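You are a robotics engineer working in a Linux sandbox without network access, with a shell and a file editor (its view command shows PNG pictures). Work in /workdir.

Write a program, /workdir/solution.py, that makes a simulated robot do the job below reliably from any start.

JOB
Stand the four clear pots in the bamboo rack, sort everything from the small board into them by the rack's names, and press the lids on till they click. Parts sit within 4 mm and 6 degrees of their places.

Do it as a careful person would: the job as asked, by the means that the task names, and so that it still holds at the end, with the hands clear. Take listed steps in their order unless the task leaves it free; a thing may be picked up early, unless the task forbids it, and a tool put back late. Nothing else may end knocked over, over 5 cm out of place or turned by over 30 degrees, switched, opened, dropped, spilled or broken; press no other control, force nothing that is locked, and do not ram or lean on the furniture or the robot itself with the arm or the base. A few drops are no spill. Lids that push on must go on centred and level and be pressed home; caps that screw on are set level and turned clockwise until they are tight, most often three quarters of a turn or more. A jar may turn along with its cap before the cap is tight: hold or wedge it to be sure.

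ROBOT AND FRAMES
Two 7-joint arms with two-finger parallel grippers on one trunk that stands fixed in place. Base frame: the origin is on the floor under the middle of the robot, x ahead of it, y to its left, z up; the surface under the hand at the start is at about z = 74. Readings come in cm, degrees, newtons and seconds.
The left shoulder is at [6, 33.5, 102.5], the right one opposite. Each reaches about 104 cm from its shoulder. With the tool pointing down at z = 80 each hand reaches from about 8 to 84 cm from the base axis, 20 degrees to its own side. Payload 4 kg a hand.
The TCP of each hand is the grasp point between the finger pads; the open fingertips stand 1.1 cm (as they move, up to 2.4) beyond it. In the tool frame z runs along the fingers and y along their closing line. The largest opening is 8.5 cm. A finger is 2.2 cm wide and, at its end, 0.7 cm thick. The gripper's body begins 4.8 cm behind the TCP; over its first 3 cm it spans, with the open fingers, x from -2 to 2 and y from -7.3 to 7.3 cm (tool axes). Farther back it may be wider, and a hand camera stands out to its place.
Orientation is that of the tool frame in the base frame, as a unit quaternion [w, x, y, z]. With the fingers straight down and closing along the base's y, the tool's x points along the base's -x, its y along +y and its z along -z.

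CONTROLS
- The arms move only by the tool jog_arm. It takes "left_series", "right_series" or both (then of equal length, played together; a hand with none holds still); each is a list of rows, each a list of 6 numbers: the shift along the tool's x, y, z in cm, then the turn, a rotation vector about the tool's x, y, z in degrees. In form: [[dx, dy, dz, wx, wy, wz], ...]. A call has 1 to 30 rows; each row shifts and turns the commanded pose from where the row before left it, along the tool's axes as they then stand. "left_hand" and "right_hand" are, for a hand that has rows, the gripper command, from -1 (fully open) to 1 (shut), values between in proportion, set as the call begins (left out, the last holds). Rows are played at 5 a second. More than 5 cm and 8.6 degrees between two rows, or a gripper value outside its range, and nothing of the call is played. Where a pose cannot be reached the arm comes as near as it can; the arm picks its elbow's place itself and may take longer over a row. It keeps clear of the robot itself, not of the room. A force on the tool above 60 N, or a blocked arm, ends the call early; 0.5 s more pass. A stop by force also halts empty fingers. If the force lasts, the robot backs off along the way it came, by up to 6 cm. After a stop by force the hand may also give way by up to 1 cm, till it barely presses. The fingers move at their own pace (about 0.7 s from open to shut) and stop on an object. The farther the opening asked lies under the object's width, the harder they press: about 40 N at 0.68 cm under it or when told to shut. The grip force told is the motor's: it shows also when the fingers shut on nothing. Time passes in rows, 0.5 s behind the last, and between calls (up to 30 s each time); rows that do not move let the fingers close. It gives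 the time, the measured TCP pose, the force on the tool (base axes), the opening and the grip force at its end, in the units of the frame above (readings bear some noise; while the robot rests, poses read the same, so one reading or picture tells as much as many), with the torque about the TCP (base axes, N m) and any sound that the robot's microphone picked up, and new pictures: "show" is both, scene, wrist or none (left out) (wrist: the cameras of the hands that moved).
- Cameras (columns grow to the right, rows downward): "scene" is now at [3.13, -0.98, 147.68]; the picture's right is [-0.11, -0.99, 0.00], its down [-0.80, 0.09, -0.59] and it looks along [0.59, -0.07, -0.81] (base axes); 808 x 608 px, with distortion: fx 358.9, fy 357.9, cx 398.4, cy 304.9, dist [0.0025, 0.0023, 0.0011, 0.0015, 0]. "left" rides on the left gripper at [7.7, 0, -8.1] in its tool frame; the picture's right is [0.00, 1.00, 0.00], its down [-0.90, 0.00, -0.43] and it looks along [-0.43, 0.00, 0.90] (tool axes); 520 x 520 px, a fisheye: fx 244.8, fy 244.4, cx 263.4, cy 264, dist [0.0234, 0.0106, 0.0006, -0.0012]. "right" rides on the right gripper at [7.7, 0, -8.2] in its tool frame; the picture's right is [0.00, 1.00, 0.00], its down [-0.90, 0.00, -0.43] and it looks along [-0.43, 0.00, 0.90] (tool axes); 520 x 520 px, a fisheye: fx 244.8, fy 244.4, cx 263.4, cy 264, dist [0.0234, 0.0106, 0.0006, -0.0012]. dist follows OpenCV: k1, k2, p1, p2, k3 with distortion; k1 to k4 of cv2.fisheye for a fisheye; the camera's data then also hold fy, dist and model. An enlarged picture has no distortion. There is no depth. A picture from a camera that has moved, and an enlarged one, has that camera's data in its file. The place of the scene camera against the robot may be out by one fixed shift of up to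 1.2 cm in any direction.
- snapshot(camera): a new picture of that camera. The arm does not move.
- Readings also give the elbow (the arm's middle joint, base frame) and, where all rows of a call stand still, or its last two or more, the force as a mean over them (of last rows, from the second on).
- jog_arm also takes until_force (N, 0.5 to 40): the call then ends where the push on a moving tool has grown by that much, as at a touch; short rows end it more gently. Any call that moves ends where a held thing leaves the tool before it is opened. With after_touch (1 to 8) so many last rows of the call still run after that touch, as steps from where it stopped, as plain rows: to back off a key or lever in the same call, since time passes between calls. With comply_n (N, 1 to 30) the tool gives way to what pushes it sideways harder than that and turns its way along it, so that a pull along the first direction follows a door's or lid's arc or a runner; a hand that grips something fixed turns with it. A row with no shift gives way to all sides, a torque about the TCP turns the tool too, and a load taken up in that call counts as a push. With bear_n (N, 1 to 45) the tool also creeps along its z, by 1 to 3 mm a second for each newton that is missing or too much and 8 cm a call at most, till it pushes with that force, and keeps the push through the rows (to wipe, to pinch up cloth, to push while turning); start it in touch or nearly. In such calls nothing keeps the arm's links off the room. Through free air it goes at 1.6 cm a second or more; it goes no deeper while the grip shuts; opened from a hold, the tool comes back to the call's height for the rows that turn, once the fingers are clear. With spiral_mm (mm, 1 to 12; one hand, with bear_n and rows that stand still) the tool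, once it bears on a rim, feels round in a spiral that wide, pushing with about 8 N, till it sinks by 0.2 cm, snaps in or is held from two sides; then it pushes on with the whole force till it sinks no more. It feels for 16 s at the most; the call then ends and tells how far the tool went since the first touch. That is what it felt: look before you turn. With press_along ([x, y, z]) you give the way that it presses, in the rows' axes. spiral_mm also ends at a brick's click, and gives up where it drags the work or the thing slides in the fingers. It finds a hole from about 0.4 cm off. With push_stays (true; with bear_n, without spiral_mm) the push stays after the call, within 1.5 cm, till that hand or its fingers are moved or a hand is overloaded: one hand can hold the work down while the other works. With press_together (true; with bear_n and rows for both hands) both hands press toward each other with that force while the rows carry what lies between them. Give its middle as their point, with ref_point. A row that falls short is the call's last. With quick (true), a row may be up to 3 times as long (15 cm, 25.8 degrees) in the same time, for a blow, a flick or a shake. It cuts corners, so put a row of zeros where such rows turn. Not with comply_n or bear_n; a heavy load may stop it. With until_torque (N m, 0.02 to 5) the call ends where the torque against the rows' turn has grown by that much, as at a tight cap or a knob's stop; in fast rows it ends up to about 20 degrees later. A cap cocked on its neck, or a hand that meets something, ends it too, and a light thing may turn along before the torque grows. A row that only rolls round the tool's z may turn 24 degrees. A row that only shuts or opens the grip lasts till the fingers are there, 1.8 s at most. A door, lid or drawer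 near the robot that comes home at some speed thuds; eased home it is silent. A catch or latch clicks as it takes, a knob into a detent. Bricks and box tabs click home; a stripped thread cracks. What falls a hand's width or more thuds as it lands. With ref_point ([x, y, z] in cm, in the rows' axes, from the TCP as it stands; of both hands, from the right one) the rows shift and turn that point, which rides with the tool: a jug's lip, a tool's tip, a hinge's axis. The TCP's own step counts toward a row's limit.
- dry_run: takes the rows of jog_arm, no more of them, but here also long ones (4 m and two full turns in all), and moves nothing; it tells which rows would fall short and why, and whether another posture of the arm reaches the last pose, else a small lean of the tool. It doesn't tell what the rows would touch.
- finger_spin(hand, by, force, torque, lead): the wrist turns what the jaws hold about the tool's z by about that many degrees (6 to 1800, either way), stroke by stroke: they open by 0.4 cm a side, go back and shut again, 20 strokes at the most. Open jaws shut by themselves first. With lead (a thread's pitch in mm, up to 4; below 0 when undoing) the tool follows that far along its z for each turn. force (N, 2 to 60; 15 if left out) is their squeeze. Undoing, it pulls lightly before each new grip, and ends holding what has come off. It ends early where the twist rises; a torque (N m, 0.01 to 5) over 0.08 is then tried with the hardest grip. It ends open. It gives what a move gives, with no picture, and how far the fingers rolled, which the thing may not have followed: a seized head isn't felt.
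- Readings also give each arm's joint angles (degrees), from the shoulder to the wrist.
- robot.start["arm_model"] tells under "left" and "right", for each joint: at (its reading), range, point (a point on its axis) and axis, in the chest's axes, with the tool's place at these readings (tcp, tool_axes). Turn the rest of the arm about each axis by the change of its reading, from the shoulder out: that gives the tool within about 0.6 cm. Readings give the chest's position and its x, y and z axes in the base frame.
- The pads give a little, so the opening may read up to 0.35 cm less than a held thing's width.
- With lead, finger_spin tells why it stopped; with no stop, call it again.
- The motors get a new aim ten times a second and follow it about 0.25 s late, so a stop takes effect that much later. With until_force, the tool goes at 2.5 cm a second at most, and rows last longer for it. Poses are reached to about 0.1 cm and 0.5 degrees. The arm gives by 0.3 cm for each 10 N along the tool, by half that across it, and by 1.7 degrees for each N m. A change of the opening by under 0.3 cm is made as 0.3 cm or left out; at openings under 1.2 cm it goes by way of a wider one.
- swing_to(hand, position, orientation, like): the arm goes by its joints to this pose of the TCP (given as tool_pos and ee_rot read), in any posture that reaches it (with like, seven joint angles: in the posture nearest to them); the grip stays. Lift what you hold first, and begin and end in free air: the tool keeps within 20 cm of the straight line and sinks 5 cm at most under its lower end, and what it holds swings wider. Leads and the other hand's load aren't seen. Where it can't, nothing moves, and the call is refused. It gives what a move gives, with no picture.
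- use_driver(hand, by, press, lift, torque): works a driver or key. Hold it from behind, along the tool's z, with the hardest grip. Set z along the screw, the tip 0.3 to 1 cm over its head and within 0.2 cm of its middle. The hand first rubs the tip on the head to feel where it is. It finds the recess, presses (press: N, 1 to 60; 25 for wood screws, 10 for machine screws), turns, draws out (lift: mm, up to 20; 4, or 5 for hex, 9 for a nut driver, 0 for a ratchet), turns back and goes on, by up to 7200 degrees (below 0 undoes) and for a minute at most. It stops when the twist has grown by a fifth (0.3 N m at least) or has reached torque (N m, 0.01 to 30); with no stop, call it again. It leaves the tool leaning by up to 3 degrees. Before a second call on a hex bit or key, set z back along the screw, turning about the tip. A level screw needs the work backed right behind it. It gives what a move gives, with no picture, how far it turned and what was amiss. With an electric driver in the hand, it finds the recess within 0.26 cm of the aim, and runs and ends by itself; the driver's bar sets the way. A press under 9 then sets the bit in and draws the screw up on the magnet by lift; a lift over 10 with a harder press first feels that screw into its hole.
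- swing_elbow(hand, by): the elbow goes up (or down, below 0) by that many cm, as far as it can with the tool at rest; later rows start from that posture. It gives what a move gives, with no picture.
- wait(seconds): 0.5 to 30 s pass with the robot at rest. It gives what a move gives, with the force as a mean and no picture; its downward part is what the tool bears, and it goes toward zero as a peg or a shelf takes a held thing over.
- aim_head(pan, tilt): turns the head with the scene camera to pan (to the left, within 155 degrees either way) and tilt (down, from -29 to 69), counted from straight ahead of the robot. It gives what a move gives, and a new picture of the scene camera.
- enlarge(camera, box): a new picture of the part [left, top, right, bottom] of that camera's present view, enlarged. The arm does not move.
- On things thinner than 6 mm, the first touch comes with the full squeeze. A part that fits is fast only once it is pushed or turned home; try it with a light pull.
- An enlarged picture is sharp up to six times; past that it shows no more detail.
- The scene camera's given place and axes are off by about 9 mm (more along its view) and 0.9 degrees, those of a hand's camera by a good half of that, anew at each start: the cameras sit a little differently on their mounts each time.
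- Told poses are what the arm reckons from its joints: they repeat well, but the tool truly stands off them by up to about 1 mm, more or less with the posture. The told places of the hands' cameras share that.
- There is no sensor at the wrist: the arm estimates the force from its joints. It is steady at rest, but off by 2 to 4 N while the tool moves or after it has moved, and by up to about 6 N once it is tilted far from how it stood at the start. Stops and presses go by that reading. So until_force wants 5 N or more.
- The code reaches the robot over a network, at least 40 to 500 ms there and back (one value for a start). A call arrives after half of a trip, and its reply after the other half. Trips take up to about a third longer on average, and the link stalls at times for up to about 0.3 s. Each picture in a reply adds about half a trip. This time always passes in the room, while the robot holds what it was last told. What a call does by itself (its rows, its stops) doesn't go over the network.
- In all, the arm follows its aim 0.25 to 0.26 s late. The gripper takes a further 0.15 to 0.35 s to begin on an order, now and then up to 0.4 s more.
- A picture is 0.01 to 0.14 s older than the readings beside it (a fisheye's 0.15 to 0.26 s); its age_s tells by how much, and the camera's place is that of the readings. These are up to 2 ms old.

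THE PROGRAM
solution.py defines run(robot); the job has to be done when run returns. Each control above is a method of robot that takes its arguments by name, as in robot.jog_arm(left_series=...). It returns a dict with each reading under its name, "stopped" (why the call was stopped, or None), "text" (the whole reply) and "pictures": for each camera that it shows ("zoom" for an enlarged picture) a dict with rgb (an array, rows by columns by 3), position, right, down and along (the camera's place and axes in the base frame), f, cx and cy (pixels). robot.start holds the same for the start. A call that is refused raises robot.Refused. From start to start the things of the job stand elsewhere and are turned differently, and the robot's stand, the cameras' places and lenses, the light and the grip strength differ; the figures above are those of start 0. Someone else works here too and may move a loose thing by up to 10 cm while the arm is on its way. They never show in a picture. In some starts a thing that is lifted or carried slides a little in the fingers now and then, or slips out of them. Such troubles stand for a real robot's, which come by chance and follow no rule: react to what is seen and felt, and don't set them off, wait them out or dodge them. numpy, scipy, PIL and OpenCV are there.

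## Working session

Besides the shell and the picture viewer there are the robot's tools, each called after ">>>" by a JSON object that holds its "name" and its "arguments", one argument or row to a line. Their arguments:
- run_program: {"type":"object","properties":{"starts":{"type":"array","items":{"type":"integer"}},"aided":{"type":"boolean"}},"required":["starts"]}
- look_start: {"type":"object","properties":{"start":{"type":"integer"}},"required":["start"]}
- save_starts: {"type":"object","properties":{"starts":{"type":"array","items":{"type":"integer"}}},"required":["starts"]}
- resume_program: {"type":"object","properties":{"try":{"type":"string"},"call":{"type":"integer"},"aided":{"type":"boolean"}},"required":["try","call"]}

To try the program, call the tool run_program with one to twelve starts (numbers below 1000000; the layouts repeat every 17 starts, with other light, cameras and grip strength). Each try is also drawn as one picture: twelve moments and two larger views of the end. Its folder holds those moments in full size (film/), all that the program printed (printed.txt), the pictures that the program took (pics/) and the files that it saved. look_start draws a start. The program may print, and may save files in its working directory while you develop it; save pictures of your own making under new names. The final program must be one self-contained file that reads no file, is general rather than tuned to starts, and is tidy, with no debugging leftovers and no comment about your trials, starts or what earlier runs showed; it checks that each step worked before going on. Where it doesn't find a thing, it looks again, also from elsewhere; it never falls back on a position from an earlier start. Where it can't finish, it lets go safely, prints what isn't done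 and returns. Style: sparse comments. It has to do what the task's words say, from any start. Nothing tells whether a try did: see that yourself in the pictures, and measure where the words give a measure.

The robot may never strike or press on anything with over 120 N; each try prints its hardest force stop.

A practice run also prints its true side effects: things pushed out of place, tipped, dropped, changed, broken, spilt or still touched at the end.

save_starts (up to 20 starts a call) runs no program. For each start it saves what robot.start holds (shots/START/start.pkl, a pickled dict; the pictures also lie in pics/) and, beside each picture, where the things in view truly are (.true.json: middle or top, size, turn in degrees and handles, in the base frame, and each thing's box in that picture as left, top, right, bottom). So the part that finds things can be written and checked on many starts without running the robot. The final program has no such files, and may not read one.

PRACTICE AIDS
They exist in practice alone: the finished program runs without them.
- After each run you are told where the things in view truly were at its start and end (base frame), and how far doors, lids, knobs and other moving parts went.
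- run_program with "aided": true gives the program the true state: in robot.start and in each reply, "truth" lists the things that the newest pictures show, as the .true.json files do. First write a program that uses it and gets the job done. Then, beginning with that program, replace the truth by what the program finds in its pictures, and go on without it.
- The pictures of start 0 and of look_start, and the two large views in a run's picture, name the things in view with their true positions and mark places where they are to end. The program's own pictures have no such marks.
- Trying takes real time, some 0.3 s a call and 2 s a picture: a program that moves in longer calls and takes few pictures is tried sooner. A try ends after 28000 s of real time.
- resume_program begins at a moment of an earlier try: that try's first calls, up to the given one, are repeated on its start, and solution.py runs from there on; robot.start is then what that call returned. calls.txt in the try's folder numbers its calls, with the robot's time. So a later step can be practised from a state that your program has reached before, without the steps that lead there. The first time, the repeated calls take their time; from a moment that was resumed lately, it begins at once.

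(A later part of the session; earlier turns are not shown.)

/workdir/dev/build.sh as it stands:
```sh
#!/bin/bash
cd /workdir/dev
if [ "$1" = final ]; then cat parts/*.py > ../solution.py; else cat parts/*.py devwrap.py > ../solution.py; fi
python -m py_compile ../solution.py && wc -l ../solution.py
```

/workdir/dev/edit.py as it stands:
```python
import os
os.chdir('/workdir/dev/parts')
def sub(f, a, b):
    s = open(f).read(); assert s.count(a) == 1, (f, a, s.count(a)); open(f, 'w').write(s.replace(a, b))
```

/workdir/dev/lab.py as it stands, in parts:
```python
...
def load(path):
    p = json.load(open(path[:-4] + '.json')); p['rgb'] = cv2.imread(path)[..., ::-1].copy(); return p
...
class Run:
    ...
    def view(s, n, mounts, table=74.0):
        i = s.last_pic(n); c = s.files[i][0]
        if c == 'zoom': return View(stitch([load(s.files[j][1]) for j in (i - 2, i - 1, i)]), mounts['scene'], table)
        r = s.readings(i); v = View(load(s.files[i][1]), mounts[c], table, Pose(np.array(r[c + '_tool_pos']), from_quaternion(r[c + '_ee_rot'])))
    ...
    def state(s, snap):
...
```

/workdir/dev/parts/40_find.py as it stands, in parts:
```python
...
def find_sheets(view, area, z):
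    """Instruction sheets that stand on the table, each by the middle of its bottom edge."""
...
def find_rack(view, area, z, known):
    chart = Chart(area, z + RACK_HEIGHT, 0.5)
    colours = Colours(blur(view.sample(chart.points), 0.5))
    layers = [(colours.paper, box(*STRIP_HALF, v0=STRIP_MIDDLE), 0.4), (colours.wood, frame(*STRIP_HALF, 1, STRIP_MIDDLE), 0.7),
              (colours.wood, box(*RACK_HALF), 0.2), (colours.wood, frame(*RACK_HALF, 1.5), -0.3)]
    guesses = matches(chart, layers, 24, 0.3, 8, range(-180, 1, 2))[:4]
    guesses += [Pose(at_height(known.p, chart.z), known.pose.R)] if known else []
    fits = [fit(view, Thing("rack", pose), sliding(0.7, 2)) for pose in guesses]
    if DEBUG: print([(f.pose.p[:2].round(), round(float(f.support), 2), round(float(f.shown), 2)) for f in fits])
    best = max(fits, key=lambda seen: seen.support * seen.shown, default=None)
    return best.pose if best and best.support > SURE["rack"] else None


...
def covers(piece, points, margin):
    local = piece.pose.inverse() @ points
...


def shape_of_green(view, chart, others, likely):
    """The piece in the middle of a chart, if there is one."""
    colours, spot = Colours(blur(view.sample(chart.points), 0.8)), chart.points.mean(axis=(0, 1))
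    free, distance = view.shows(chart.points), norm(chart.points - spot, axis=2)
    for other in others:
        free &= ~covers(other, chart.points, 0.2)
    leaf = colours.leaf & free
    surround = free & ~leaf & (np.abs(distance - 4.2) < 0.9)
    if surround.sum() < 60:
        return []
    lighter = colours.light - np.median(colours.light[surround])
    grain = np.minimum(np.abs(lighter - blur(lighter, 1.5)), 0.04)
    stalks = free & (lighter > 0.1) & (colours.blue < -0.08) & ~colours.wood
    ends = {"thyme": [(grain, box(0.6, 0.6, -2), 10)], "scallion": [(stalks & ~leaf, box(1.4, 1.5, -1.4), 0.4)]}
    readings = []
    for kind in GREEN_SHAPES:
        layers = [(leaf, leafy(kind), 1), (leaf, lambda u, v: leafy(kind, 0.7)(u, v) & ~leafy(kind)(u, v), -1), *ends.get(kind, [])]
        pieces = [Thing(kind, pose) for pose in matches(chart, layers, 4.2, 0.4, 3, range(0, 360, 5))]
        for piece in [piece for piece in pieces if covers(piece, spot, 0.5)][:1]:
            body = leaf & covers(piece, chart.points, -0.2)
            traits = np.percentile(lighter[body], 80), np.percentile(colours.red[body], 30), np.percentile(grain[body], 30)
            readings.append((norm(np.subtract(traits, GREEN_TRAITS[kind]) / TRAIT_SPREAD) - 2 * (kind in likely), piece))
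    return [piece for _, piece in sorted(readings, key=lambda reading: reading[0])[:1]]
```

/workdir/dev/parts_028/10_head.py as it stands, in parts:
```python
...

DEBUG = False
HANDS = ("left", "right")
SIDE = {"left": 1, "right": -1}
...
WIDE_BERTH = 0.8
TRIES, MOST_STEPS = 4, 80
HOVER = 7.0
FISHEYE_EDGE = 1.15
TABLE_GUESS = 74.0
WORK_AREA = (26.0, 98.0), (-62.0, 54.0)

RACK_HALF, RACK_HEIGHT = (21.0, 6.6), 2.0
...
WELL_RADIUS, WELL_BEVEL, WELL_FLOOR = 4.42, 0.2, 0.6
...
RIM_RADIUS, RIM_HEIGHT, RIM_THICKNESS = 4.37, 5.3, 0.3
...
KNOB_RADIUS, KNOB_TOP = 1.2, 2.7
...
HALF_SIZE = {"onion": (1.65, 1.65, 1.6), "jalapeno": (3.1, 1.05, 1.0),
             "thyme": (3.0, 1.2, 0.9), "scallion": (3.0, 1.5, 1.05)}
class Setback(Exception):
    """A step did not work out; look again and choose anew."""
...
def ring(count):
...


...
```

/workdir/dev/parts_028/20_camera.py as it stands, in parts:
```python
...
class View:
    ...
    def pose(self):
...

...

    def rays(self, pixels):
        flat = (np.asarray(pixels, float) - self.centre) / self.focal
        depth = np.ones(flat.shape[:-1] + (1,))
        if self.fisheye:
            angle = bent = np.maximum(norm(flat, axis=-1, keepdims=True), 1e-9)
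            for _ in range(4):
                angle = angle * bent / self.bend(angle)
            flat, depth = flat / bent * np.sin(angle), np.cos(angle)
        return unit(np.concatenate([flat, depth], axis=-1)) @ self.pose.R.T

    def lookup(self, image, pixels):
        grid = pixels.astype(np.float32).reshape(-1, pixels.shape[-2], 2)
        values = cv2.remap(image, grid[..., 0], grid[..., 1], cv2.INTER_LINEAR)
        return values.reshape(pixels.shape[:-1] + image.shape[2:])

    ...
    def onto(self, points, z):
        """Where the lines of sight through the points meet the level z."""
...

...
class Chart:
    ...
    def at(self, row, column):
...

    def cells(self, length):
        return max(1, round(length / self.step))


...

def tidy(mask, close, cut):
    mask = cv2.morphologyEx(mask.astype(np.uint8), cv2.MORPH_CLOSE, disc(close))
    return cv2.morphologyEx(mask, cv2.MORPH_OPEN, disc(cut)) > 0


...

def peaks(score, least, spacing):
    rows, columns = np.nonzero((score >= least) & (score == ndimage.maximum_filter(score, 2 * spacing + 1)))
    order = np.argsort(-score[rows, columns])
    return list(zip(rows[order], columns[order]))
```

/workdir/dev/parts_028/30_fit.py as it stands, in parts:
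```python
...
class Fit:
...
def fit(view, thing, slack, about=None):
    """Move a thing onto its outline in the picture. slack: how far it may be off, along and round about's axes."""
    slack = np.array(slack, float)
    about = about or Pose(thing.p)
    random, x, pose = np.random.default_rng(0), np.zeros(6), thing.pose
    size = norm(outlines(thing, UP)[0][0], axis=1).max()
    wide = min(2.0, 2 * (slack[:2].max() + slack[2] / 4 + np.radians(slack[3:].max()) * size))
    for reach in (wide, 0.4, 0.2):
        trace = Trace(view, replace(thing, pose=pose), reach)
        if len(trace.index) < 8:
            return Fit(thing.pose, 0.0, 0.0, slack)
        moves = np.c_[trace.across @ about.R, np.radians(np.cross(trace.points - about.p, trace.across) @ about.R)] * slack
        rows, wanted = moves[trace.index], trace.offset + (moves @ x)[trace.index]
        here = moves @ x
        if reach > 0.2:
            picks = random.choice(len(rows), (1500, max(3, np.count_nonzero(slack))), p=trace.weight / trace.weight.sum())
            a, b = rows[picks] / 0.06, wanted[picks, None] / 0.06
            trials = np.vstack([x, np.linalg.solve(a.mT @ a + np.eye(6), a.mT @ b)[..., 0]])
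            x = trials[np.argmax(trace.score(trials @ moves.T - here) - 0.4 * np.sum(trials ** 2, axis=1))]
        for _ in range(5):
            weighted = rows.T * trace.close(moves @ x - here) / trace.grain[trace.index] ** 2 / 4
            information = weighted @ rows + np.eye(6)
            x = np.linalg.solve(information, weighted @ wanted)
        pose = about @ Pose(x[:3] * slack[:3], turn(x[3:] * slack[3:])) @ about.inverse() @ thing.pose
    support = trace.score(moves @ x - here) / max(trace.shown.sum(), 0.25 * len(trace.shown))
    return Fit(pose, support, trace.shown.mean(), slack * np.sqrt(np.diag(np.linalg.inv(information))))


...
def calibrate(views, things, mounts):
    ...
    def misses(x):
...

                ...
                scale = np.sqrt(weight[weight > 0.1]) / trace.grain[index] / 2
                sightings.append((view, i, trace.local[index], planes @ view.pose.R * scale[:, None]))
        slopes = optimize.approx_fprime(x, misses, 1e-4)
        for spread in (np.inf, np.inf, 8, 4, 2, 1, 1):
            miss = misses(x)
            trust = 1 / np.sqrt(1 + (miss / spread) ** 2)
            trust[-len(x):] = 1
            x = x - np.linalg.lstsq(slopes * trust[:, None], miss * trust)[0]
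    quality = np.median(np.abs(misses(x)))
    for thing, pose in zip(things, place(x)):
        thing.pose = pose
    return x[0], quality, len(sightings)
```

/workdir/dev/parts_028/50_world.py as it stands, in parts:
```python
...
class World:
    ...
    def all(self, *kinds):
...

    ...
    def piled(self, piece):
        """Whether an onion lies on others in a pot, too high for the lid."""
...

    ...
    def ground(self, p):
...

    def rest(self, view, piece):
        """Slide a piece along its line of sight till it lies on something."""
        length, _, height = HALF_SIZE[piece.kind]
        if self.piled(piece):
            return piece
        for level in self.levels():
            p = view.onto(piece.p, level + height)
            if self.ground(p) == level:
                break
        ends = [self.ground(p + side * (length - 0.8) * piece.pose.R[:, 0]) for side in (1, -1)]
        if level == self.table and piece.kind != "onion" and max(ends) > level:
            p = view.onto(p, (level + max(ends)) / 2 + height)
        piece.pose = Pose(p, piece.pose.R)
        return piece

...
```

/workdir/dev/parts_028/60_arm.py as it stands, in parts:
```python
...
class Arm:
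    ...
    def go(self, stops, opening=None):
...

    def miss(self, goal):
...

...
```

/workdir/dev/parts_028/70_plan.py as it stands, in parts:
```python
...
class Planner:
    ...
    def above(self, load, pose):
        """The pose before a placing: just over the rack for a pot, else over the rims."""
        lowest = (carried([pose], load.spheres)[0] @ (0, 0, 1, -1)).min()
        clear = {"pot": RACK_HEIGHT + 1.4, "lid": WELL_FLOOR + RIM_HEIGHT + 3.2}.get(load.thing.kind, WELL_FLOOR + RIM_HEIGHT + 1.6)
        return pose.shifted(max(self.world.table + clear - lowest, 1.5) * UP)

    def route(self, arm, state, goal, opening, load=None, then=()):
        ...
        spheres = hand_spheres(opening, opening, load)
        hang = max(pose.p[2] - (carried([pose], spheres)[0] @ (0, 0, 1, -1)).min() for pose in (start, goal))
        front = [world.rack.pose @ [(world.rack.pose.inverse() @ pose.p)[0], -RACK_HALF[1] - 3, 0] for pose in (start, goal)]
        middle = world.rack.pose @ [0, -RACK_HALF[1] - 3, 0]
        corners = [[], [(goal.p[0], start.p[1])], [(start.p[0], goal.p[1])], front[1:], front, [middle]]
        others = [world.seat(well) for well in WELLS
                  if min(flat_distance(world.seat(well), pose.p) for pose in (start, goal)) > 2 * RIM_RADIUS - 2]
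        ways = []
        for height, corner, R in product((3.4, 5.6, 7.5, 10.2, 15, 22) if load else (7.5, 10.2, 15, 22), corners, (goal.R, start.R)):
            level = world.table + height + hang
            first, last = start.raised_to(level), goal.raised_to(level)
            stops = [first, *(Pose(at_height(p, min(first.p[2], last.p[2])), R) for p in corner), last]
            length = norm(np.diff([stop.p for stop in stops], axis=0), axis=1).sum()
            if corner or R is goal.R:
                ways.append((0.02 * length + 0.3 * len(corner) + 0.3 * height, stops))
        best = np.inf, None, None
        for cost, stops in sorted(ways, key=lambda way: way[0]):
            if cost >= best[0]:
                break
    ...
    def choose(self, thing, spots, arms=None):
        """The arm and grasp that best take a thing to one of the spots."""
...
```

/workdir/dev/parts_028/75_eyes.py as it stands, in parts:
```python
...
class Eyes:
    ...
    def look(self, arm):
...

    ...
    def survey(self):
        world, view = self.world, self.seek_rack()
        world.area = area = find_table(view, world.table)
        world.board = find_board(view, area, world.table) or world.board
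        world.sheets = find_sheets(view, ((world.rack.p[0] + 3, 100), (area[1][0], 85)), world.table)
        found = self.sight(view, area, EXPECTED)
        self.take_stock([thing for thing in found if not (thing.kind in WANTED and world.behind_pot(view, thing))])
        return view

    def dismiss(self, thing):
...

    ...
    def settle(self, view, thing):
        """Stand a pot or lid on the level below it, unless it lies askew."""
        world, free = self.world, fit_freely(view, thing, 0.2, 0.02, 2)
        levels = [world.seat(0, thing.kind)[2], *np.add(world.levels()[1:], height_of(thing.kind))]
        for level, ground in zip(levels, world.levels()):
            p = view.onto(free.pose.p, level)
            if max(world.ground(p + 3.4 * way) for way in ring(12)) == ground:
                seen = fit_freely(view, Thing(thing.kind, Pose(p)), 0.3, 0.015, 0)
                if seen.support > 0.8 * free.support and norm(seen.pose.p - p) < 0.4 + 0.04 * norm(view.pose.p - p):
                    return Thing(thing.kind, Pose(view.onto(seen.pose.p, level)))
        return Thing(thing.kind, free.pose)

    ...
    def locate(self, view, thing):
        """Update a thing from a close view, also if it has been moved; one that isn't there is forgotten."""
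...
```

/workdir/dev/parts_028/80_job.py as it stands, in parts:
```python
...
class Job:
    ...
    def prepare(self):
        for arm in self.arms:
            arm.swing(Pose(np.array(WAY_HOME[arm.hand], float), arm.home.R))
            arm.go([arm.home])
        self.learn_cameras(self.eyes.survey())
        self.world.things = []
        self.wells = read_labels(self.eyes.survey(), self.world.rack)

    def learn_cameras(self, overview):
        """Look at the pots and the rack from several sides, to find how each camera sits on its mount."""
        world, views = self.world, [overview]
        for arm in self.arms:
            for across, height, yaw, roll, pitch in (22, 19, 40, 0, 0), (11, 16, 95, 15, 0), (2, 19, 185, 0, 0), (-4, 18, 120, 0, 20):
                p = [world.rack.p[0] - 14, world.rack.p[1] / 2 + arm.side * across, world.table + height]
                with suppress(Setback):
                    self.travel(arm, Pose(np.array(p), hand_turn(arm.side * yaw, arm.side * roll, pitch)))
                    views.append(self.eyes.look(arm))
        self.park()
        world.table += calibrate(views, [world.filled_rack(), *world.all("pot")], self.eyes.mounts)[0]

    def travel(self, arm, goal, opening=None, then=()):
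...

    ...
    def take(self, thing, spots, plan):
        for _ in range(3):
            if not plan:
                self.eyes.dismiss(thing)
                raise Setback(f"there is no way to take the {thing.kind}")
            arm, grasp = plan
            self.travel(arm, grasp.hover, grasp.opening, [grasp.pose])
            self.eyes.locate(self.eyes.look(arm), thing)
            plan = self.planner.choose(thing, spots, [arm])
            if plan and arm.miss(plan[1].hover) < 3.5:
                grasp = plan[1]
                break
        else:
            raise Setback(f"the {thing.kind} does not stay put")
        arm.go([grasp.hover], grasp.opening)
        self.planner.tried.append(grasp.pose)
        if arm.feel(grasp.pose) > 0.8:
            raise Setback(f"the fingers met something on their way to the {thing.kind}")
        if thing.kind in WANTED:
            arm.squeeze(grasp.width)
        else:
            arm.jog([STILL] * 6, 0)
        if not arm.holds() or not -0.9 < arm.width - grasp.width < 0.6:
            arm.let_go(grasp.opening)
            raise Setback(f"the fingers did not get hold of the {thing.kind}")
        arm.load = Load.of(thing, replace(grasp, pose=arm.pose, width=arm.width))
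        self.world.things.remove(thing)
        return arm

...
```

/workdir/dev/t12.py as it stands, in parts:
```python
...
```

```bash
cd /workdir/dev; python - <<'EOF'
from edit import *
sub('10_head.py','TRIES, MOST_STEPS = 4, 80','TRIES, MOST_STEPS = 6, 80')
sub('10_head.py','HOVER = 7.0\n','''HOVER = 7.0
# Room under a load, which may slide down in the fingers.
CLEARANCE = {"pot": 2.7, "lid": 2.4}
''')
sub('50_world.py','''    def rest(self, view, piece):
        """Slide a piece along its line of sight till it lies on something."""
        length, _, height = HALF_SIZE[piece.kind]
        if self.piled(piece):
            return piece
        for level in self.levels():
            p = view.onto(piece.p, level + height)
            if self.ground(p) == level:
                break
''','''    def bears(self, level, p, reach):
        return max(self.ground(p + reach * way) for way in ring(12)) == level

    def rest(self, view, piece):
        """Slide a piece along its line of sight till it lies on something. Close by, an onion's size tells its level."""
        length, _, height = HALF_SIZE[piece.kind]
        if self.piled(piece):
            return piece
        levels = [level for level in self.levels() if self.bears(level, view.onto(piece.p, level + height), 0.5)]
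        if view.fisheye and piece.kind == "onion":
            levels.sort(key=lambda level: abs(level + height - piece.p[2]))
        level = next(iter(levels), self.table)
        p = view.onto(piece.p, level + height)
''')
sub('75_eyes.py','if max(world.ground(p + 3.4 * way) for way in ring(12)) == ground:','if world.bears(ground, p, 3.4):')
sub('75_eyes.py','world.sheets = find_sheets(view,','world.sheets = world.sheets or find_sheets(view,')
sub('80_job.py','        self.world.things = []\n','        self.world.things, self.world.sheets = [], []\n')
sub('70_plan.py','''clear = {"pot": RACK_HEIGHT + 1.4, "lid"''','''clear = {"pot": RACK_HEIGHT + CLEARANCE["pot"], "lid"''')
sub('70_plan.py','''        for height, corner, R in product((3.4, 5.6, 7.5, 10.2, 15, 22) if load else (7.5, 10.2, 15, 22), corners, (goal.R, start.R)):
            level = world.table + height + hang
''','''        rims, room = WELL_FLOOR + RIM_HEIGHT, CLEARANCE.get(load and load.thing.kind, 1.6)
        for height, corner, R in product([RACK_HEIGHT] * bool(load) + [rims, rims + KNOB_TOP, 13, 20], corners, (goal.R, start.R)):
            level = world.table + height + room + hang
''')
sub('80_job.py','''        for _ in range(3):
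            if not plan:
                self.eyes.dismiss(thing)
                raise Setback(f"there is no way to take the {thing.kind}")
            arm, grasp = plan
            self.travel(arm, grasp.hover, grasp.opening, [grasp.pose])
            self.eyes.locate(self.eyes.look(arm), thing)
            plan = self.planner.choose(thing, spots, [arm])
            if plan and arm.miss(plan[1].hover) < 3.5:
                grasp = plan[1]
                break
        else:
            raise Setback(f"the {thing.kind} does not stay put")
        arm.go([grasp.hover], grasp.opening)
''','''        for looks in range(4):
            if not plan:
                self.eyes.dismiss(thing)
                raise Setback(f"there is no way to take the {thing.kind}")
            arm, grasp = plan
            if looks and arm.miss(grasp.hover) < 3.5:
                arm.go([grasp.hover], grasp.opening)
                break
            self.travel(arm, grasp.hover, grasp.opening, [grasp.pose])
            if looks < 3:
                self.eyes.locate(self.eyes.look(arm), thing)
                plan = self.planner.choose(thing, spots, [arm])
''')
EOF
export OMP_NUM_THREADS=1 OPENBLAS_NUM_THREADS=1; (TOL=0.45 python t12.py onion '018*' '019*' '028*' > o1.txt 2>&1; cp m0.png m1.png) & python t17.py '018*' '019*' '028*' > o2.txt 2>&1; wait; cat o1.txt o2.txt | cut -c1-220
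```

```text
Still running in the background as job /tmp/bash_jobs.1000/b535552014ab (pid 7536).
```

```bash
cd /workdir/dev; cat /tmp/bash_jobs.1000/b535552014ab/rc 2>/dev/null; cat /tmp/bash_jobs.1000/b535552014ab/stderr; ps aux | grep "python t" | head; cat o1.txt o2.txt | cut -c1-220; diff -r parts_028 parts | head -150
```

```text
0
agent     7568  0.0  0.0   4320  2640 ?        S    23:28   0:00 grep python t
80 found; rms [0.13 0.14 0.1 ] median [0.08 0.11 0.07] 6 shown

018s17 300 rack [-0.1 -0.2] FALSE onion[59.1  4.6 76.5]
018s18 278 rack [-0.1 -0. ] FALSE onion[68.5 10.7 76.8] onion[65.2 11.1 76.6]err[ 0.1 -1.3  0.2]t0 FALSE onion[66.9  7.  76.8] jalapeno[67.6 -0.6 75.9]err[0.8 0.2 0.3]t0
018s20 31 rack [-0.1  0. ] onion[67.8 27.1 75.6]err[-1.5 -0.6  1.4]t0
018s20 93 rack [-0.1  0.1] onion[67.8 27.1 75.6]err[-1.5 -0.6  1.4]t0
018s20 291 rack [-0.1 -0. ] FALSE onion[70.6 10.  76.6] thyme[ 67.3 -10.9  75.9]err[ 1.4 -0.5  0. ]t0
018s21 289 rack [0.1 0.1] FALSE onion[60.6 -2.4 76.6] onion[57.5 -1.2 76.6]err[0.6 1.2 0. ]t0 FALSE onion[61.2  1.  76.6]
018s22 288 rack [-0.1 -0. ] FALSE onion[60.9 12.5 76.6] FALSE onion[61.3  9.  76.6]
018s28 30 rack [-0.1  0.1] thyme[43.3 35.5 75.5]err[-0.1  0.2 -0.8]t0
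018s28 91 rack [-0.1  0.1] thyme[43.3 35.5 75.5]err[-0.   0.4 -0.8]t0
018s28 164 rack [-0.1  0.1] thyme[43.3 35.5 75.5]err[-0.1  0.2 -0.8]t0
018s28 306 rack [-0.2  0.1] FALSE onion[59.8  1.1 76.4] FALSE onion[60.6  4.5 76.4]
019s19 292 rack [-0.1 -0.2] FALSE onion[61.6 -3.8 76.5] FALSE onion[58.7 -1.5 76.5]
019s23 284 rack [-0.  -0.2] FALSE onion[68.2  3.1 76.7] FALSE onion[69.9  0.4 76.7]
019s24 278 rack [-0.1 -0.2] FALSE onion[59.6  2.7 76.7] FALSE onion[59.8  6.6 76.7]
019s25 274 rack [ 0.1 -0. ] FALSE onion[59.1  7.2 76.7] onion[56.   6.6 76.7]err[-0.7 -0.3  0. ]t0 FALSE onion[57.5  3.8 76.7]
019s26 272 rack [ 0. -0.] FALSE onion[60.6  1.5 76.6] FALSE onion[61.   5.4 76.6]
019s27 296 rack [-0.1 -0.1] FALSE onion[71.5  5.7 76.6] FALSE onion[70.7  9.4 76.6] onion[68.5  6.2 76.7]err[ 0.1  0.8 -0.1]t0
019s27 300 rack [-0.1 -0.1] FALSE onion[71.5  5.7 76.6] FALSE onion[70.7  9.4 76.6] onion[68.5  6.2 76.7]err[ 0.1  0.8 -0.1]t0
019s29 286 rack [-0.1 -0. ] FALSE onion[76.2 12.7 76.6] FALSE onion[77.4  9.7 76.6] thyme[ 74.3 -10.4  75.9]err[ 1.4  0.7 -0. ]t0
019s30 31 rack [ 0.1 -0. ] scallion[40.8 36.2 75. ]err[0.9 0.6 0.1]t0
019s30 92 rack [ 0.1 -0.1] scallion[40.8 36.2 75. ]err[0.9 0.6 0.1]t0
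019s30 294 rack [ 0.1 -0.1] FALSE onion[60.5  6.6 76.6] onion[57.5  5.6 76.6]err[-0.2  0.8  0. ]t0 FALSE onion[59.9  3.4 76.6] thyme[ 58.5 -15.1  75.9]err[ 1.  -0.1  0. ]t0
019s31 30 rack [0.1 0.1] FALSE onion[81.4  2.9 75.6]
019s31 278 rack [0. 0.] FALSE onion[63.7  5.9 76.6] FALSE onion[64.7  2.7 76.6]
019s32 285 rack [-0.   0.1] FALSE onion[60.3  2.5 76.7] FALSE onion[60.8  5.9 76.7]
019s33 306 rack [-0.1 -0. ] FALSE onion[65.1 -3.2 76.6] FALSE onion[65.6  0.3 76.6] onion[62.6 -2.  76.6]err[-0.1  1.5 -0. ]t0
028s34 119 rack [-0.  -0.1] FALSE onion[81.4 -4.8 75.6]
028s34 171 rack [-0.1 -0.1] FALSE onion[83.5  2.9 75.6]
028s34 182 rack [-0.1 -0.1] FALSE onion[81.5 -4.8 75.6]
028s34 213 rack [-0.1 -0.1] FALSE onion[77.2  2.6 78.3] FALSE onion[81.5 -4.9 75.6] MISS onion[74.   3.7 76.7]
028s34 231 rack [-0.1 -0.1] FALSE onion[77.2  2.6 78.3] MISS onion[74.   3.7 76.7] MISS jalapeno[72.1 -9.4 75.8]
028s34 300 rack [-0.1 -0.1] FALSE onion[77.2  2.6 78.3] MISS onion[74.   3.7 76.7]
028s34 318 rack [-0.1 -0.1] FALSE onion[77.2  2.6 78.3] MISS onion[74.   3.7 76.7]
028s34 371 rack [-0.  -0.1] FALSE onion[77.2  2.6 78.3] FALSE jalapeno[74.8 -9.1 76. ] MISS onion[74.   3.7 76.7]
028s35 314 rack [-0.1  0. ] FALSE onion[66.6  7.1 76.8] onion[65.6 11.4 76.6]err[-0.1 -1.   0.2]t0 FALSE onion[69.1  9.9 76.8] thyme[ 66.  -10.3  75.9]err[ 1.3 -1.1  0.2]t0
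028s35 334 rack [-0.1  0. ] FALSE onion[66.6  7.1 76.8] onion[65.6 11.4 76.6]err[-0.1 -1.   0.2]t0 FALSE onion[69.1  9.9 76.8] thyme[ 66.1 -10.3  75.9]err[ 1.2 -1.1  0.2]t0
028s37 30 rack [-0.1 -0. ] onion[67.8 27.1 75.6]err[-1.5 -0.7  1.4]t0
028s37 95 rack [-0.1  0. ] onion[67.8 27.1 75.6]err[-1.5 -0.7  1.4]t0
028s37 303 rack [-0.1 -0.1] onion[68.   7.4 76.6]err[0.7 0.7 0. ]t0 FALSE onion[70.2 11.  76.6]
028s37 324 rack [-0.  -0.2] onion[68.   7.4 76.6]err[0.8 0.6 0. ]t0 FALSE onion[70.2 10.8 76.6]
028s38 122 rack [-0.   0.1] MISS onion[60.2 -3.  76.7]
028s38 314 rack [-0.   0.1] FALSE onion[60.3 -3.7 76.7] FALSE onion[61.5  0.  76.7]
028s40 284 rack [-0.1 -0. ] thyme[66.1 34.8 74.9]err[-1.4 -0.8  1.5]t0
028s40 293 rack [-0.1 -0. ] thyme[66.1 34.8 74.9]err[-1.4 -0.8  1.5]t0
028s40 360 rack [-0.1 -0.1] FALSE lid[ 67.8 -21.4  76.7] MISS lid[ 64.4 -20.2  80.6]
028s44 280 rack [-0.1  0. ] FALSE onion[71.3  5.6 76.7] FALSE onion[70.6  9.2 76.7]
028s44 317 rack [-0.1 -0.2] FALSE onion[71.3  5.5 76.7] FALSE onion[70.6  9.  76.7] scallion[ 64.8 -23.4  76. ]err[1.1 0.7 0.1]t0
diff -r parts_028/10_head.py parts/10_head.py
27c27
< TRIES, MOST_STEPS = 4, 80
---
> TRIES, MOST_STEPS = 6, 80
28a29,30
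> # Room under a load, which may slide down in the fingers.
> CLEARANCE = {"pot": 2.7, "lid": 2.4}
diff -r parts_028/40_find.py parts/40_find.py
25c25,26
<         self.skin = (blue < -0.12) & (blue > -0.85) & (red > -0.1) & (red < np.minimum(0.05 - 0.3 * blue, 0.19))
---
>         self.tan = (blue < -0.12) & (blue > -0.85) & (red > -0.1) & (red < 0.27)
>         self.skin = self.tan & (red < np.minimum(0.05 - 0.3 * blue, 0.19))
147,148c148,149
< def confirmed(view, kind, guesses):
<     """The guesses whose outline shows, moved onto it, clearest first."""
---
> def confirmed(view, kind, guesses, whole=0.0):
>     """The guesses whose outline shows, moved onto it, clearest first. whole: the share of all of it that must."""
152,155c153,156
<         if seen.support > SURE[kind] and seen.shown > 0.35:
<             if not any(near(Thing(kind, Pose(view.onto(seen.pose.p, other.p[2]))), other) for other in things):
<                 things.append(Thing(kind, seen.pose))
<                 things[-1].support = seen.support, seen.shown
---
>         thing = Thing(kind, seen.pose)
>         thing.support = seen.support, seen.shown
>         if seen.support > SURE[kind] and seen.shown > max(0.35, whole / seen.support) and is_apart(view, thing, things):
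>             things.append(thing)
158a160,163
> def is_apart(view, thing, others):
>     return not any(near(Thing(thing.kind, Pose(view.onto(thing.p, other.p[2]))), other) for other in others)
> 
> 
161,163c166
<     lifts = (0, 1.4, 2.8) if view.fisheye else (0,)
<     onions = confirmed(view, "onion", [pose for lift in lifts for pose in round_shapes(view, area, z + lift)])
<     return greens + [onion for onion in onions
---
>     return greens + [onion for onion in find_onions(view, area, z)
167,180c170,184
< def round_shapes(view, area, z):
<     """Places where an onion's outline runs round a pale, yellowish middle."""
<     radius = HALF_SIZE["onion"][2]
<     chart = Chart(area, z + radius, 0.2)
<     skin = blur(Colours(blur(view.sample(chart.points), 0.7)).skin & view.shows(chart.points), 4)
<     likely = skin > max(0.6, np.sort(skin, axis=None)[-min(skin.size, 20000)])
<     if not likely.any():
<         return []
<     middles = chart.points[likely][:, None]
<     outward = unit(np.cross(view.pose.p - middles, ring(24)))
<     inner, outer = (view.sample(middles + (radius + step) * outward) for step in (-0.15, 0.2))
<     roundness = np.zeros_like(skin)
<     roundness[likely] = np.tanh(norm(inner - outer, axis=2) / (inner.mean(axis=2) + 0.1) / 0.3).mean(axis=1)
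<     return [Pose(chart.points[cell]) for cell in peaks(roundness * skin, 0.35, chart.cells(0.8))[:16]]
---
> def find_onions(view, area, z):
>     """Round outlines about a pale middle. One that lies high, or shows its tan root end, has to be clearer."""
>     radius, likely, unlikely = HALF_SIZE["onion"][2], [], []
>     for lift in (0, 1.4, 2.8) if view.fisheye else (0,):
>         chart = Chart(area, z + lift + radius, 0.2)
>         colours, roundness = Colours(blur(view.sample(chart.points), 0.7)), 0
>         for way in ring(24):
>             outward = unit(np.cross(view.pose.p - chart.points, way))
>             inner, outer = (view.sample(chart.points + (radius + step) * outward) for step in (-0.15, 0.2))
>             roundness += np.tanh(norm(inner - outer, axis=2) / (inner.mean(axis=2) + 0.1) / 0.3) / 24
>         for guesses, tint in (unlikely if lift else likely, colours.skin), (unlikely, colours.tan):
>             share = blur(tint & view.shows(chart.points), 4)
>             guesses += [Pose(chart.points[cell]) for cell in peaks(roundness * share * (share > 0.6), 0.35, chart.cells(0.8))[:16]]
>     onions = confirmed(view, "onion", unlikely, 0.7)
>     return onions + [onion for onion in confirmed(view, "onion", likely) if is_apart(view, onion, onions)]
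diff -r parts_028/50_world.py parts/50_world.py
111a112,114
>     def bears(self, level, p, reach):
>         return max(self.ground(p + reach * way) for way in ring(12)) == level
> 
113c116
<         """Slide a piece along its line of sight till it lies on something."""
---
>         """Slide a piece along its line of sight till it lies on something. Close by, an onion's size tells its level."""
117,120c120,124
<         for level in self.levels():
<             p = view.onto(piece.p, level + height)
<             if self.ground(p) == level:
<                 break
---
>         levels = [level for level in self.levels() if self.bears(level, view.onto(piece.p, level + height), 0.5)]
>         if view.fisheye and piece.kind == "onion":
>             levels.sort(key=lambda level: abs(level + height - piece.p[2]))
>         level = next(iter(levels), self.table)
>         p = view.onto(piece.p, level + height)
diff -r parts_028/70_plan.py parts/70_plan.py
98c98
<         clear = {"pot": RACK_HEIGHT + 1.4, "lid": WELL_FLOOR + RIM_HEIGHT + 3.2}.get(load.thing.kind, WELL_FLOOR + RIM_HEIGHT + 1.6)
---
>         clear = {"pot": RACK_HEIGHT + CLEARANCE["pot"], "lid": WELL_FLOOR + RIM_HEIGHT + 3.2}.get(load.thing.kind, WELL_FLOOR + RIM_HEIGHT + 1.6)
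112,113c112,114
<         for height, corner, R in product((3.4, 5.6, 7.5, 10.2, 15, 22) if load else (7.5, 10.2, 15, 22), corners, (goal.R, start.R)):
<             level = world.table + height + hang
---
>         rims, room = WELL_FLOOR + RIM_HEIGHT, CLEARANCE.get(load and load.thing.kind, 1.6)
>         for height, corner, R in product([RACK_HEIGHT] * bool(load) + [rims, rims + KNOB_TOP, 13, 20], corners, (goal.R, start.R)):
>             level = world.table + height + room + hang
diff -r parts_028/75_eyes.py parts/75_eyes.py
43c43
<         world.sheets = find_sheets(view, ((world.rack.p[0] + 3, 100), (area[1][0], 85)), world.table)
---
>         world.sheets = world.sheets or find_sheets(view, ((world.rack.p[0] + 3, 100), (area[1][0], 85)), world.table)
84c84
<             if max(world.ground(p + 3.4 * way) for way in ring(12)) == ground:
---
>             if world.bears(ground, p, 3.4):
diff -r parts_028/80_job.py parts/80_job.py
53c53
<         self.world.things = []
---
>         self.world.things, self.world.sheets = [], []
149c149
<         for _ in range(3):
---
>         for looks in range(4):
154,158c154,155
<             self.travel(arm, grasp.hover, grasp.opening, [grasp.pose])
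<             self.eyes.locate(self.eyes.look(arm), thing)
<             plan = self.planner.choose(thing, spots, [arm])
<             if plan and arm.miss(plan[1].hover) < 3.5:
<                 grasp = plan[1]
---
>             if looks and arm.miss(grasp.hover) < 3.5:
>                 arm.go([grasp.hover], grasp.opening)
160,162c157,160
<         else:
<             raise Setback(f"the {thing.kind} does not stay put")
<         arm.go([grasp.hover], grasp.opening)
---
>             self.travel(arm, grasp.hover, grasp.opening, [grasp.pose])
>             if looks < 3:
>                 self.eyes.locate(self.eyes.look(arm), thing)
>                 plan = self.planner.choose(thing, spots, [arm])
```

```bash
cd /workdir/dev; export OMP_NUM_THREADS=1 OPENBLAS_NUM_THREADS=1; TOL=0.6 timeout 550 python t12.py jalapeno,thyme,scallion '018*' '019*' '028*'; python - <<'EOF'
from lab import *
r=Run('019_start31'); snap=[s for s in r.snaps if s[1]=='survey'][1]
w,e,a=r.state(snap); print([s.p for s in w.sheets]); w.sheets=[]
e.overview=lambda pan: r.view(snap[0]+4,e.mounts,w.table); e.survey(); print([s.p for s in w.sheets],[(t.p,t.support) if hasattr(t,'support') else t.p for t in w.all('onion')])
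EOF
```

```text
122 found; rms [0.26 0.19 0.25] median [0.16 0.12 0.07] 4 shown
[array([82.02, -4.5 , 74.  ]), array([82.82, 63.9 , 74.  ])]
[array([79.57, -6.8 , 73.96]), array([80.37, 63.6 , 73.96])] [(array([75.08, 12.11, 75.56]), (np.float64(0.8576734066009521), np.float64(1.0))), (array([49.09, 37.16, 75.56]), (np.float64(0.8501280148824056), np.float64(1.0))), (array([73.67,  4.42, 75.56]), (np.float64(0.8426413536071777), np.float64(1.0)))]
```

View /workdir/dev/m1.png

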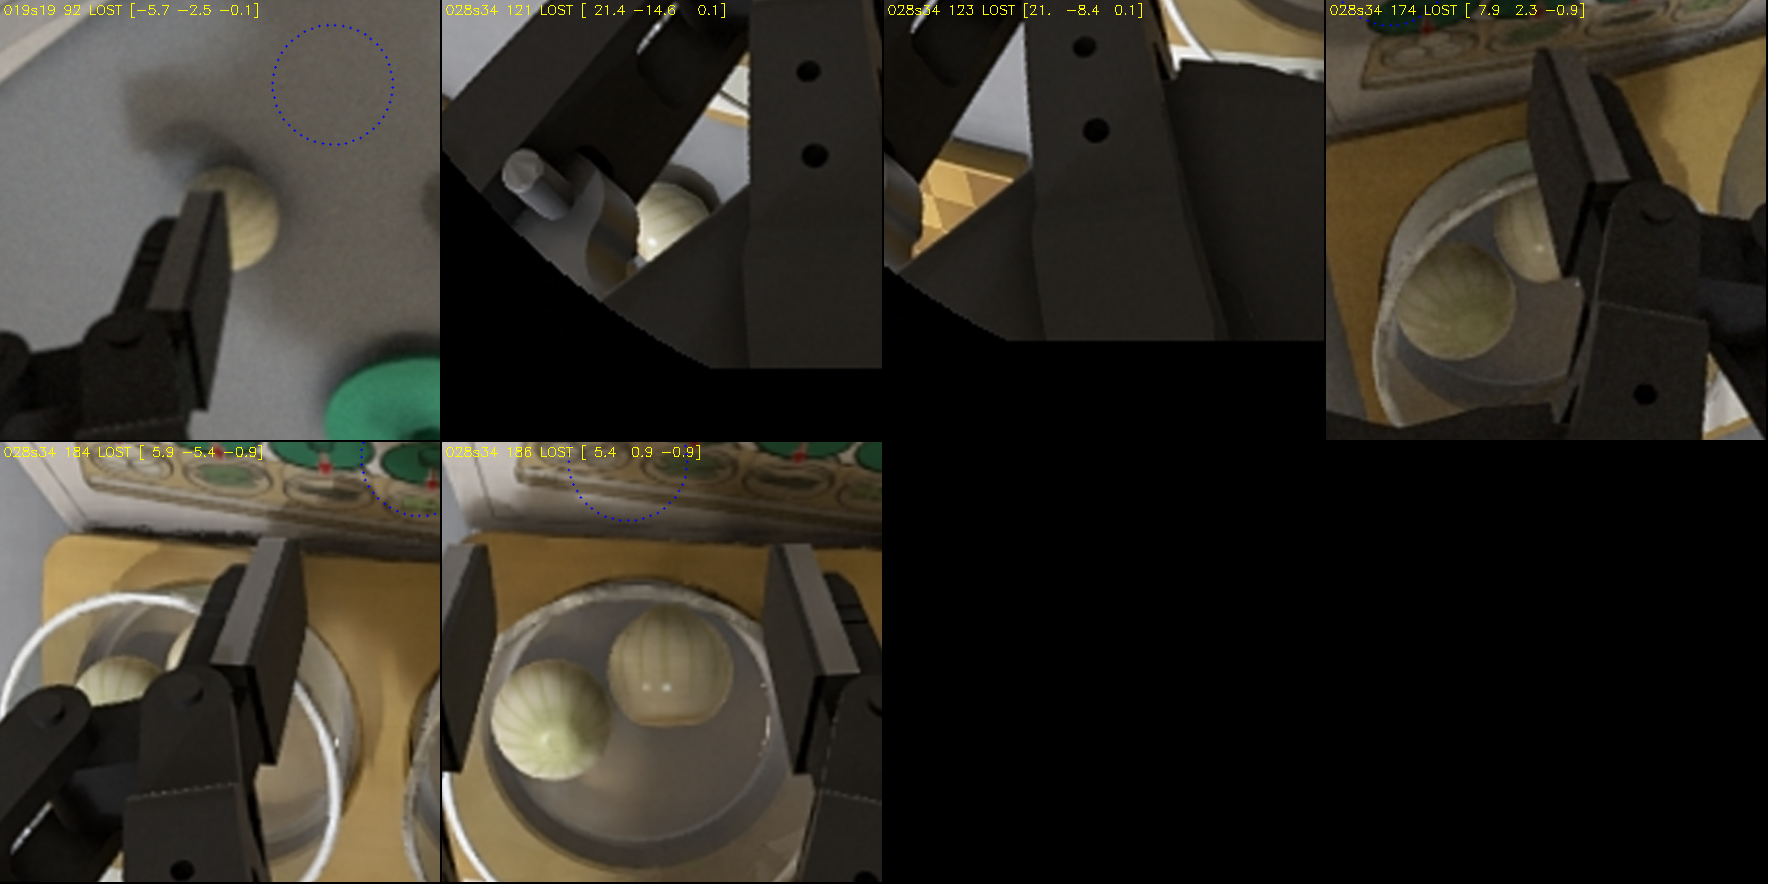

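View /workdir/dev/m0.png

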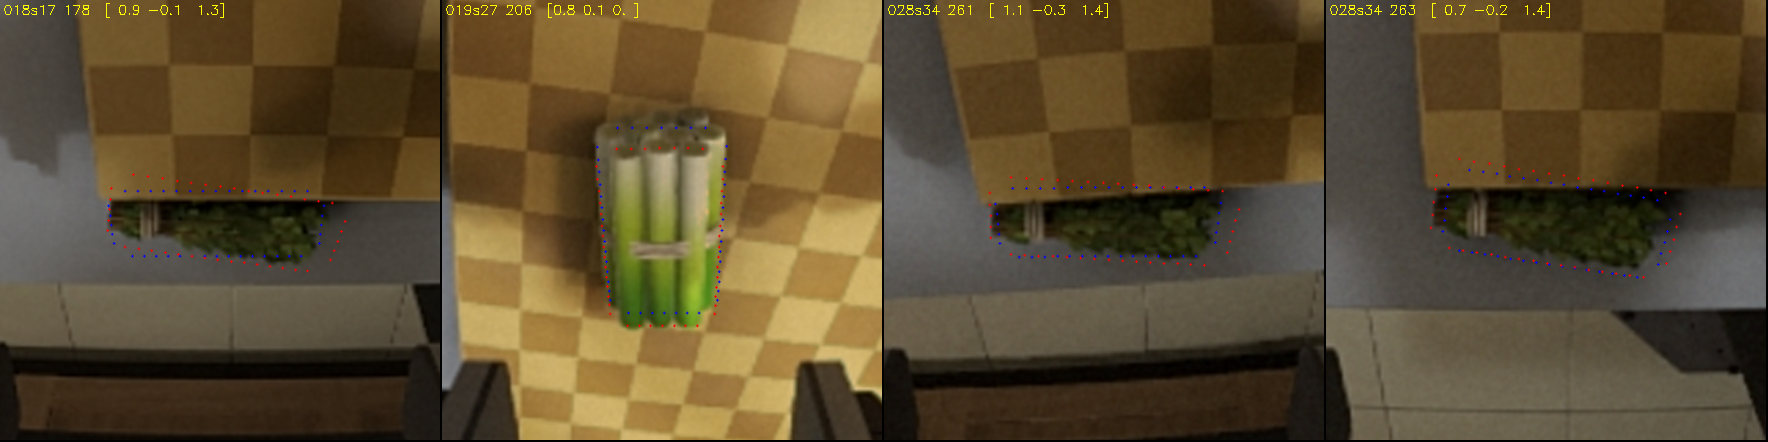

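```bash
cd /workdir/dev; python - <<'EOF'
from edit import *
sub('50_world.py','''        """Slide a piece along its line of sight till it lies on something. Close by, an onion's size tells its level."""''',
'''        """Slide a piece along its line of sight till it lies on something; seen close by, on the nearest level."""''')
sub('50_world.py','''        levels = [level for level in self.levels() if self.bears(level, view.onto(piece.p, level + height), 0.5)]
        if view.fisheye and piece.kind == "onion":
''','''        levels = [level for level in self.levels() if self.bears(level, view.onto(piece.p, level + height), 0.5 * view.fisheye)]
        if view.fisheye:
''')
EOF
export OMP_NUM_THREADS=1 OPENBLAS_NUM_THREADS=1; TOL=0.6 timeout 550 python t12.py jalapeno,thyme,scallion '018*' '019*' '028*'; sed -n 108,135p parts/50_world.py
```

```text
122 found; rms [0.22 0.19 0.13] median [0.15 0.12 0.06] 1 shown
            if thing and box(*half)(*(thing.pose.inverse() @ p)[:2]):
                return level
        return table

    def bears(self, level, p, reach):
        return max(self.ground(p + reach * way) for way in ring(12)) == level

    def rest(self, view, piece):
        """Slide a piece along its line of sight till it lies on something; seen close by, on the nearest level."""
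        length, _, height = HALF_SIZE[piece.kind]
        if self.piled(piece):
            return piece
        levels = [level for level in self.levels() if self.bears(level, view.onto(piece.p, level + height), 0.5 * view.fisheye)]
        if view.fisheye:
            levels.sort(key=lambda level: abs(level + height - piece.p[2]))
        level = next(iter(levels), self.table)
        p = view.onto(piece.p, level + height)
        ends = [self.ground(p + side * (length - 0.8) * piece.pose.R[:, 0]) for side in (1, -1)]
        if level == self.table and piece.kind != "onion" and max(ends) > level:
            p = view.onto(p, (level + max(ends)) / 2 + height)
        piece.pose = Pose(p, piece.pose.R)
        return piece

    def filled_rack(self):
        """The rack with what shows uppermost at each well."""
        parts = []
        for well, along in enumerate(WELL_ALONG):
            top = self.at(well, "lid") or self.at(well, "pot")
```

```bash
cd /workdir/dev; python - <<'EOF'
from edit import *
import re
sub('10_head.py','DEBUG = False\n','')
sub('40_find.py','''    if DEBUG: print([(f.pose.p[:2].round(), round(float(f.support), 2), round(float(f.shown), 2)) for f in fits])
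''','')
sub('40_find.py','''        thing.support = seen.support, seen.shown
''','')
s=open('20_camera.py').read()
a=s.index('    def rays'); b=s.index('    def lookup'); s=s[:a]+s[b:]
a=s.index('def tidy'); b=s.index('def peaks'); s=s[:a]+s[b:]
open('20_camera.py','w').write(s)
sub('30_fit.py','''    quality = np.median(np.abs(misses(x)))
''','')
sub('30_fit.py','return x[0], quality, len(sightings)','return x[0]')
sub('80_job.py','self.eyes.mounts)[0]','self.eyes.mounts)')
EOF
./build.sh final; python - <<'EOF'
import ast,re,collections
src=open('/workdir/solution.py').read(); t=ast.parse(src)
words=collections.Counter(re.findall(r'\w+',src))
names=set()
for n in ast.walk(t):
    if isinstance(n,(ast.FunctionDef,ast.ClassDef)): names.add(n.name)
    if isinstance(n,ast.Name) and isinstance(n.ctx,ast.Store): names.add(n.id)
    if isinstance(n,ast.Attribute) and isinstance(n.ctx,ast.Store): names.add(n.attr)
    if isinstance(n,ast.alias): names.add(n.asname or n.name)
loads={n.id for n in ast.walk(t) if isinstance(n,ast.Name) and isinstance(n.ctx,ast.Load)}|{n.attr for n in ast.walk(t) if isinstance(n,ast.Attribute) and isinstance(n.ctx,ast.Load)}
print('never read:',sorted(names-loads))
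for f in ast.walk(t):
    if isinstance(f,ast.FunctionDef):
        st={n.id for n in ast.walk(f) if isinstance(n,ast.Name) and isinstance(n.ctx,ast.Store)}|{a.arg for a in f.args.args}
        ld={n.id for n in ast.walk(f) if isinstance(n,ast.Name) and isinstance(n.ctx,ast.Load)}
        if st-ld-{'_','self'}: print(f.name,st-ld-{'_','self'})
print([(i+1,len(l)) for i,l in enumerate(src.split('\n')) if len(l)>130])
EOF
grep -n "\.at(" ../solution.py | grep -i chart; grep -n "spread\|\.bend\|def at" ../solution.py
```

```text
1729 ../solution.py
never read: ['_', '__call__', '__init__', '__matmul__']
matches {'score'}
find_onions {'guesses'}
[(587, 131), (684, 131), (722, 132), (746, 131), (1100, 131), (1198, 145), (1213, 131), (1270, 141), (1509, 134), (1550, 131), (1662, 139)]
56:def attempt(step, *arguments):
105:def at_height(p, z):
237:            return self.centre + self.focal * flat / off_axis * self.bend(angle)
280:    def at(self, row, column):
428:    spread: np.ndarray
497:        for spread in (np.inf, np.inf, 8, 4, 2, 1, 1):
499:            trust = 1 / np.sqrt(1 + (miss / spread) ** 2)
825:    def at(self, well, *kinds):
```

```bash
cd /workdir/dev; python - <<'EOF'
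from edit import *
s=open('20_camera.py').read()
a=s.index('    def at(self, row'); b=s.index('    def cells'); s=s[:a]+s[b:]
open('20_camera.py','w').write(s)
sub('30_fit.py','    spread: np.ndarray\n','')
sub('30_fit.py','return Fit(thing.pose, 0.0, 0.0, slack)','return Fit(thing.pose, 0.0, 0.0)')
sub('30_fit.py','''            information = weighted @ rows + np.eye(6)
            x = np.linalg.solve(information, weighted @ wanted)
''','''            x = np.linalg.solve(weighted @ rows + np.eye(6), weighted @ wanted)
''')
sub('30_fit.py','return Fit(pose, support, trace.shown.mean(), slack * np.sqrt(np.diag(np.linalg.inv(information))))','return Fit(pose, support, trace.shown.mean())')
sub('40_find.py','''        for piece in [piece for piece in pieces if covers(piece, spot, 0.5)][:1]:
            body = leaf & covers(piece, chart.points, -0.2)
''','''        piece = next((piece for piece in pieces if covers(piece, spot, 0.5)), None)
        body = piece and leaf & covers(piece, chart.points, -0.2)
        if np.any(body):
''')
EOF
./build.sh final; awk 'length>124{print FILENAME":"FNR": "$0}' parts/*.py
```

```text
1725 ../solution.py
parts/40_find.py:54:             score += cv2.filter2D(image.astype(np.float32), -1, weight * kernel / kernel.sum(), borderType=cv2.BORDER_CONSTANT)
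parts/40_find.py:83:     layers = [(edge, box(SHEET_HALF, 0.6), 1), (paper, box(SHEET_HALF, 1, v0=1.2), 2), (paper, box(SHEET_HALF + 2, 1, v0=1.2), -2)]
parts/40_find.py:112:     layers = [(colours.paper, box(*STRIP_HALF, v0=STRIP_MIDDLE), 0.4), (colours.wood, frame(*STRIP_HALF, 1, STRIP_MIDDLE), 0.7),
parts/40_find.py:125:     fits = [fit(view, Thing("board", pose), sliding(0.5, 2)) for pose in matches(chart, layers, 17, 0.55, 30, range(-90, 90, 3))]
parts/40_find.py:149:     fits = [fit_freely(view, Thing(kind, pose), *((0.2, 0.03, 0) if kind == "onion" else (0.5, 0.03, 3))) for pose in guesses]
parts/40_find.py:180:             guesses += [Pose(chart.points[cell]) for cell in peaks(roundness * share * (share > 0.6), 0.35, chart.cells(0.8))[:16]]
parts/40_find.py:218:         layers = [(leaf, leafy(kind), 1), (leaf, lambda u, v: leafy(kind, 0.7)(u, v) & ~leafy(kind)(u, v), -1), *ends.get(kind, [])]
parts/50_world.py:18:         return np.minimum(box_distance(profile, 0, (LID_RADIUS, LID_THICKNESS)), box_distance(profile, 0, (KNOB_RADIUS, KNOB_TOP)))
parts/50_world.py:27:         beyond = np.stack([np.abs(x) - SHEET_HALF, np.maximum(z * s - y * c, (y - SHEET_DEPTH) * c + z * s), z - SHEET_HEIGHT])
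parts/50_world.py:120:         levels = [level for level in self.levels() if self.bears(level, view.onto(piece.p, level + height), 0.5 * view.fisheye)]
parts/60_arm.py:70:     body = [(0, 0, -8.2, 4.0), (0, 0, -11.5, 4.3), (8.5, 0, -10, 3), (-4.5, 0, -11, 2.7), (5, 2.5, -15, 3), (5, -2.5, -15, 3),
parts/60_arm.py:106:         self.chain = Chain(start["arm_model"][hand], Pose(np.array(start["chest position"]), np.array(start["chest axes"]).T))
parts/60_arm.py:209:         self.link("swing_to", hand=self.hand, position=pose.p.tolist(), orientation=to_quaternion(pose.R), like=HOME[self.hand][2])
parts/70_plan.py:52:         yield Option(cost, pose, min(width + spare, FULL_OPENING), width, (width, place)), np.c_[np.c_[x, y, depth] @ R.T, costs]
parts/70_plan.py:98:         clear = {"pot": RACK_HEIGHT + CLEARANCE["pot"], "lid": WELL_FLOOR + RIM_HEIGHT + 3.2}.get(load.thing.kind, WELL_FLOOR + RIM_HEIGHT + 1.6)
parts/70_plan.py:106:         front = [world.rack.pose @ [(world.rack.pose.inverse() @ pose.p)[0], -RACK_HALF[1] - 3, 0] for pose in (start, goal)]
parts/70_plan.py:113:         for height, corner, R in product([RACK_HEIGHT] * bool(load) + [rims, rims + KNOB_TOP, 13, 20], corners, (goal.R, start.R)):
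parts/70_plan.py:170:         options = [(arm.effort(pose) + 0.03 * arm.miss(pose) + (180 - pose.tilt) / 20, arm, pose) for arm, pose in product(self.arms, poses)]
parts/75_eyes.py:100:         found = [] if thing.kind in WANTED else [self.settle(view, seen) for seen in confirmed(view, thing.kind, [thing.pose])]
parts/80_job.py:44:         return [f"sorting the {kind}" if kind in WANTED else f"the {kind} for {names[well]}" for kind, well in self.undone()]
parts/80_job.py:60:             for across, height, yaw, roll, pitch in (22, 19, 40, 0, 0), (11, 16, 95, 15, 0), (2, 19, 185, 0, 0), (-4, 18, 120, 0, 20):
parts/80_job.py:96:         spots = [(well, world.seat(well)) for well in pots] + [(None, spot) for spot in product((44, 70), (36, 12, -12, -36))]
parts/80_job.py:101:                     world.things += [thing for thing in self.eyes.sight(view, around(spot, 18), [kind]) if world.is_new(thing)][:1]
parts/80_job.py:145:         costs = [[flat_distance(thing.p, world.seat(other)) ** 2 - 1e5 * (other == well) for thing in loose] for other in wells]
parts/80_job.py:213:             thing.pose = Pose(at_height(thing.p, self.world.ground(thing.p) + height_of(thing.kind)), about_z(bearing(thing.pose.R[:, 0])))
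```

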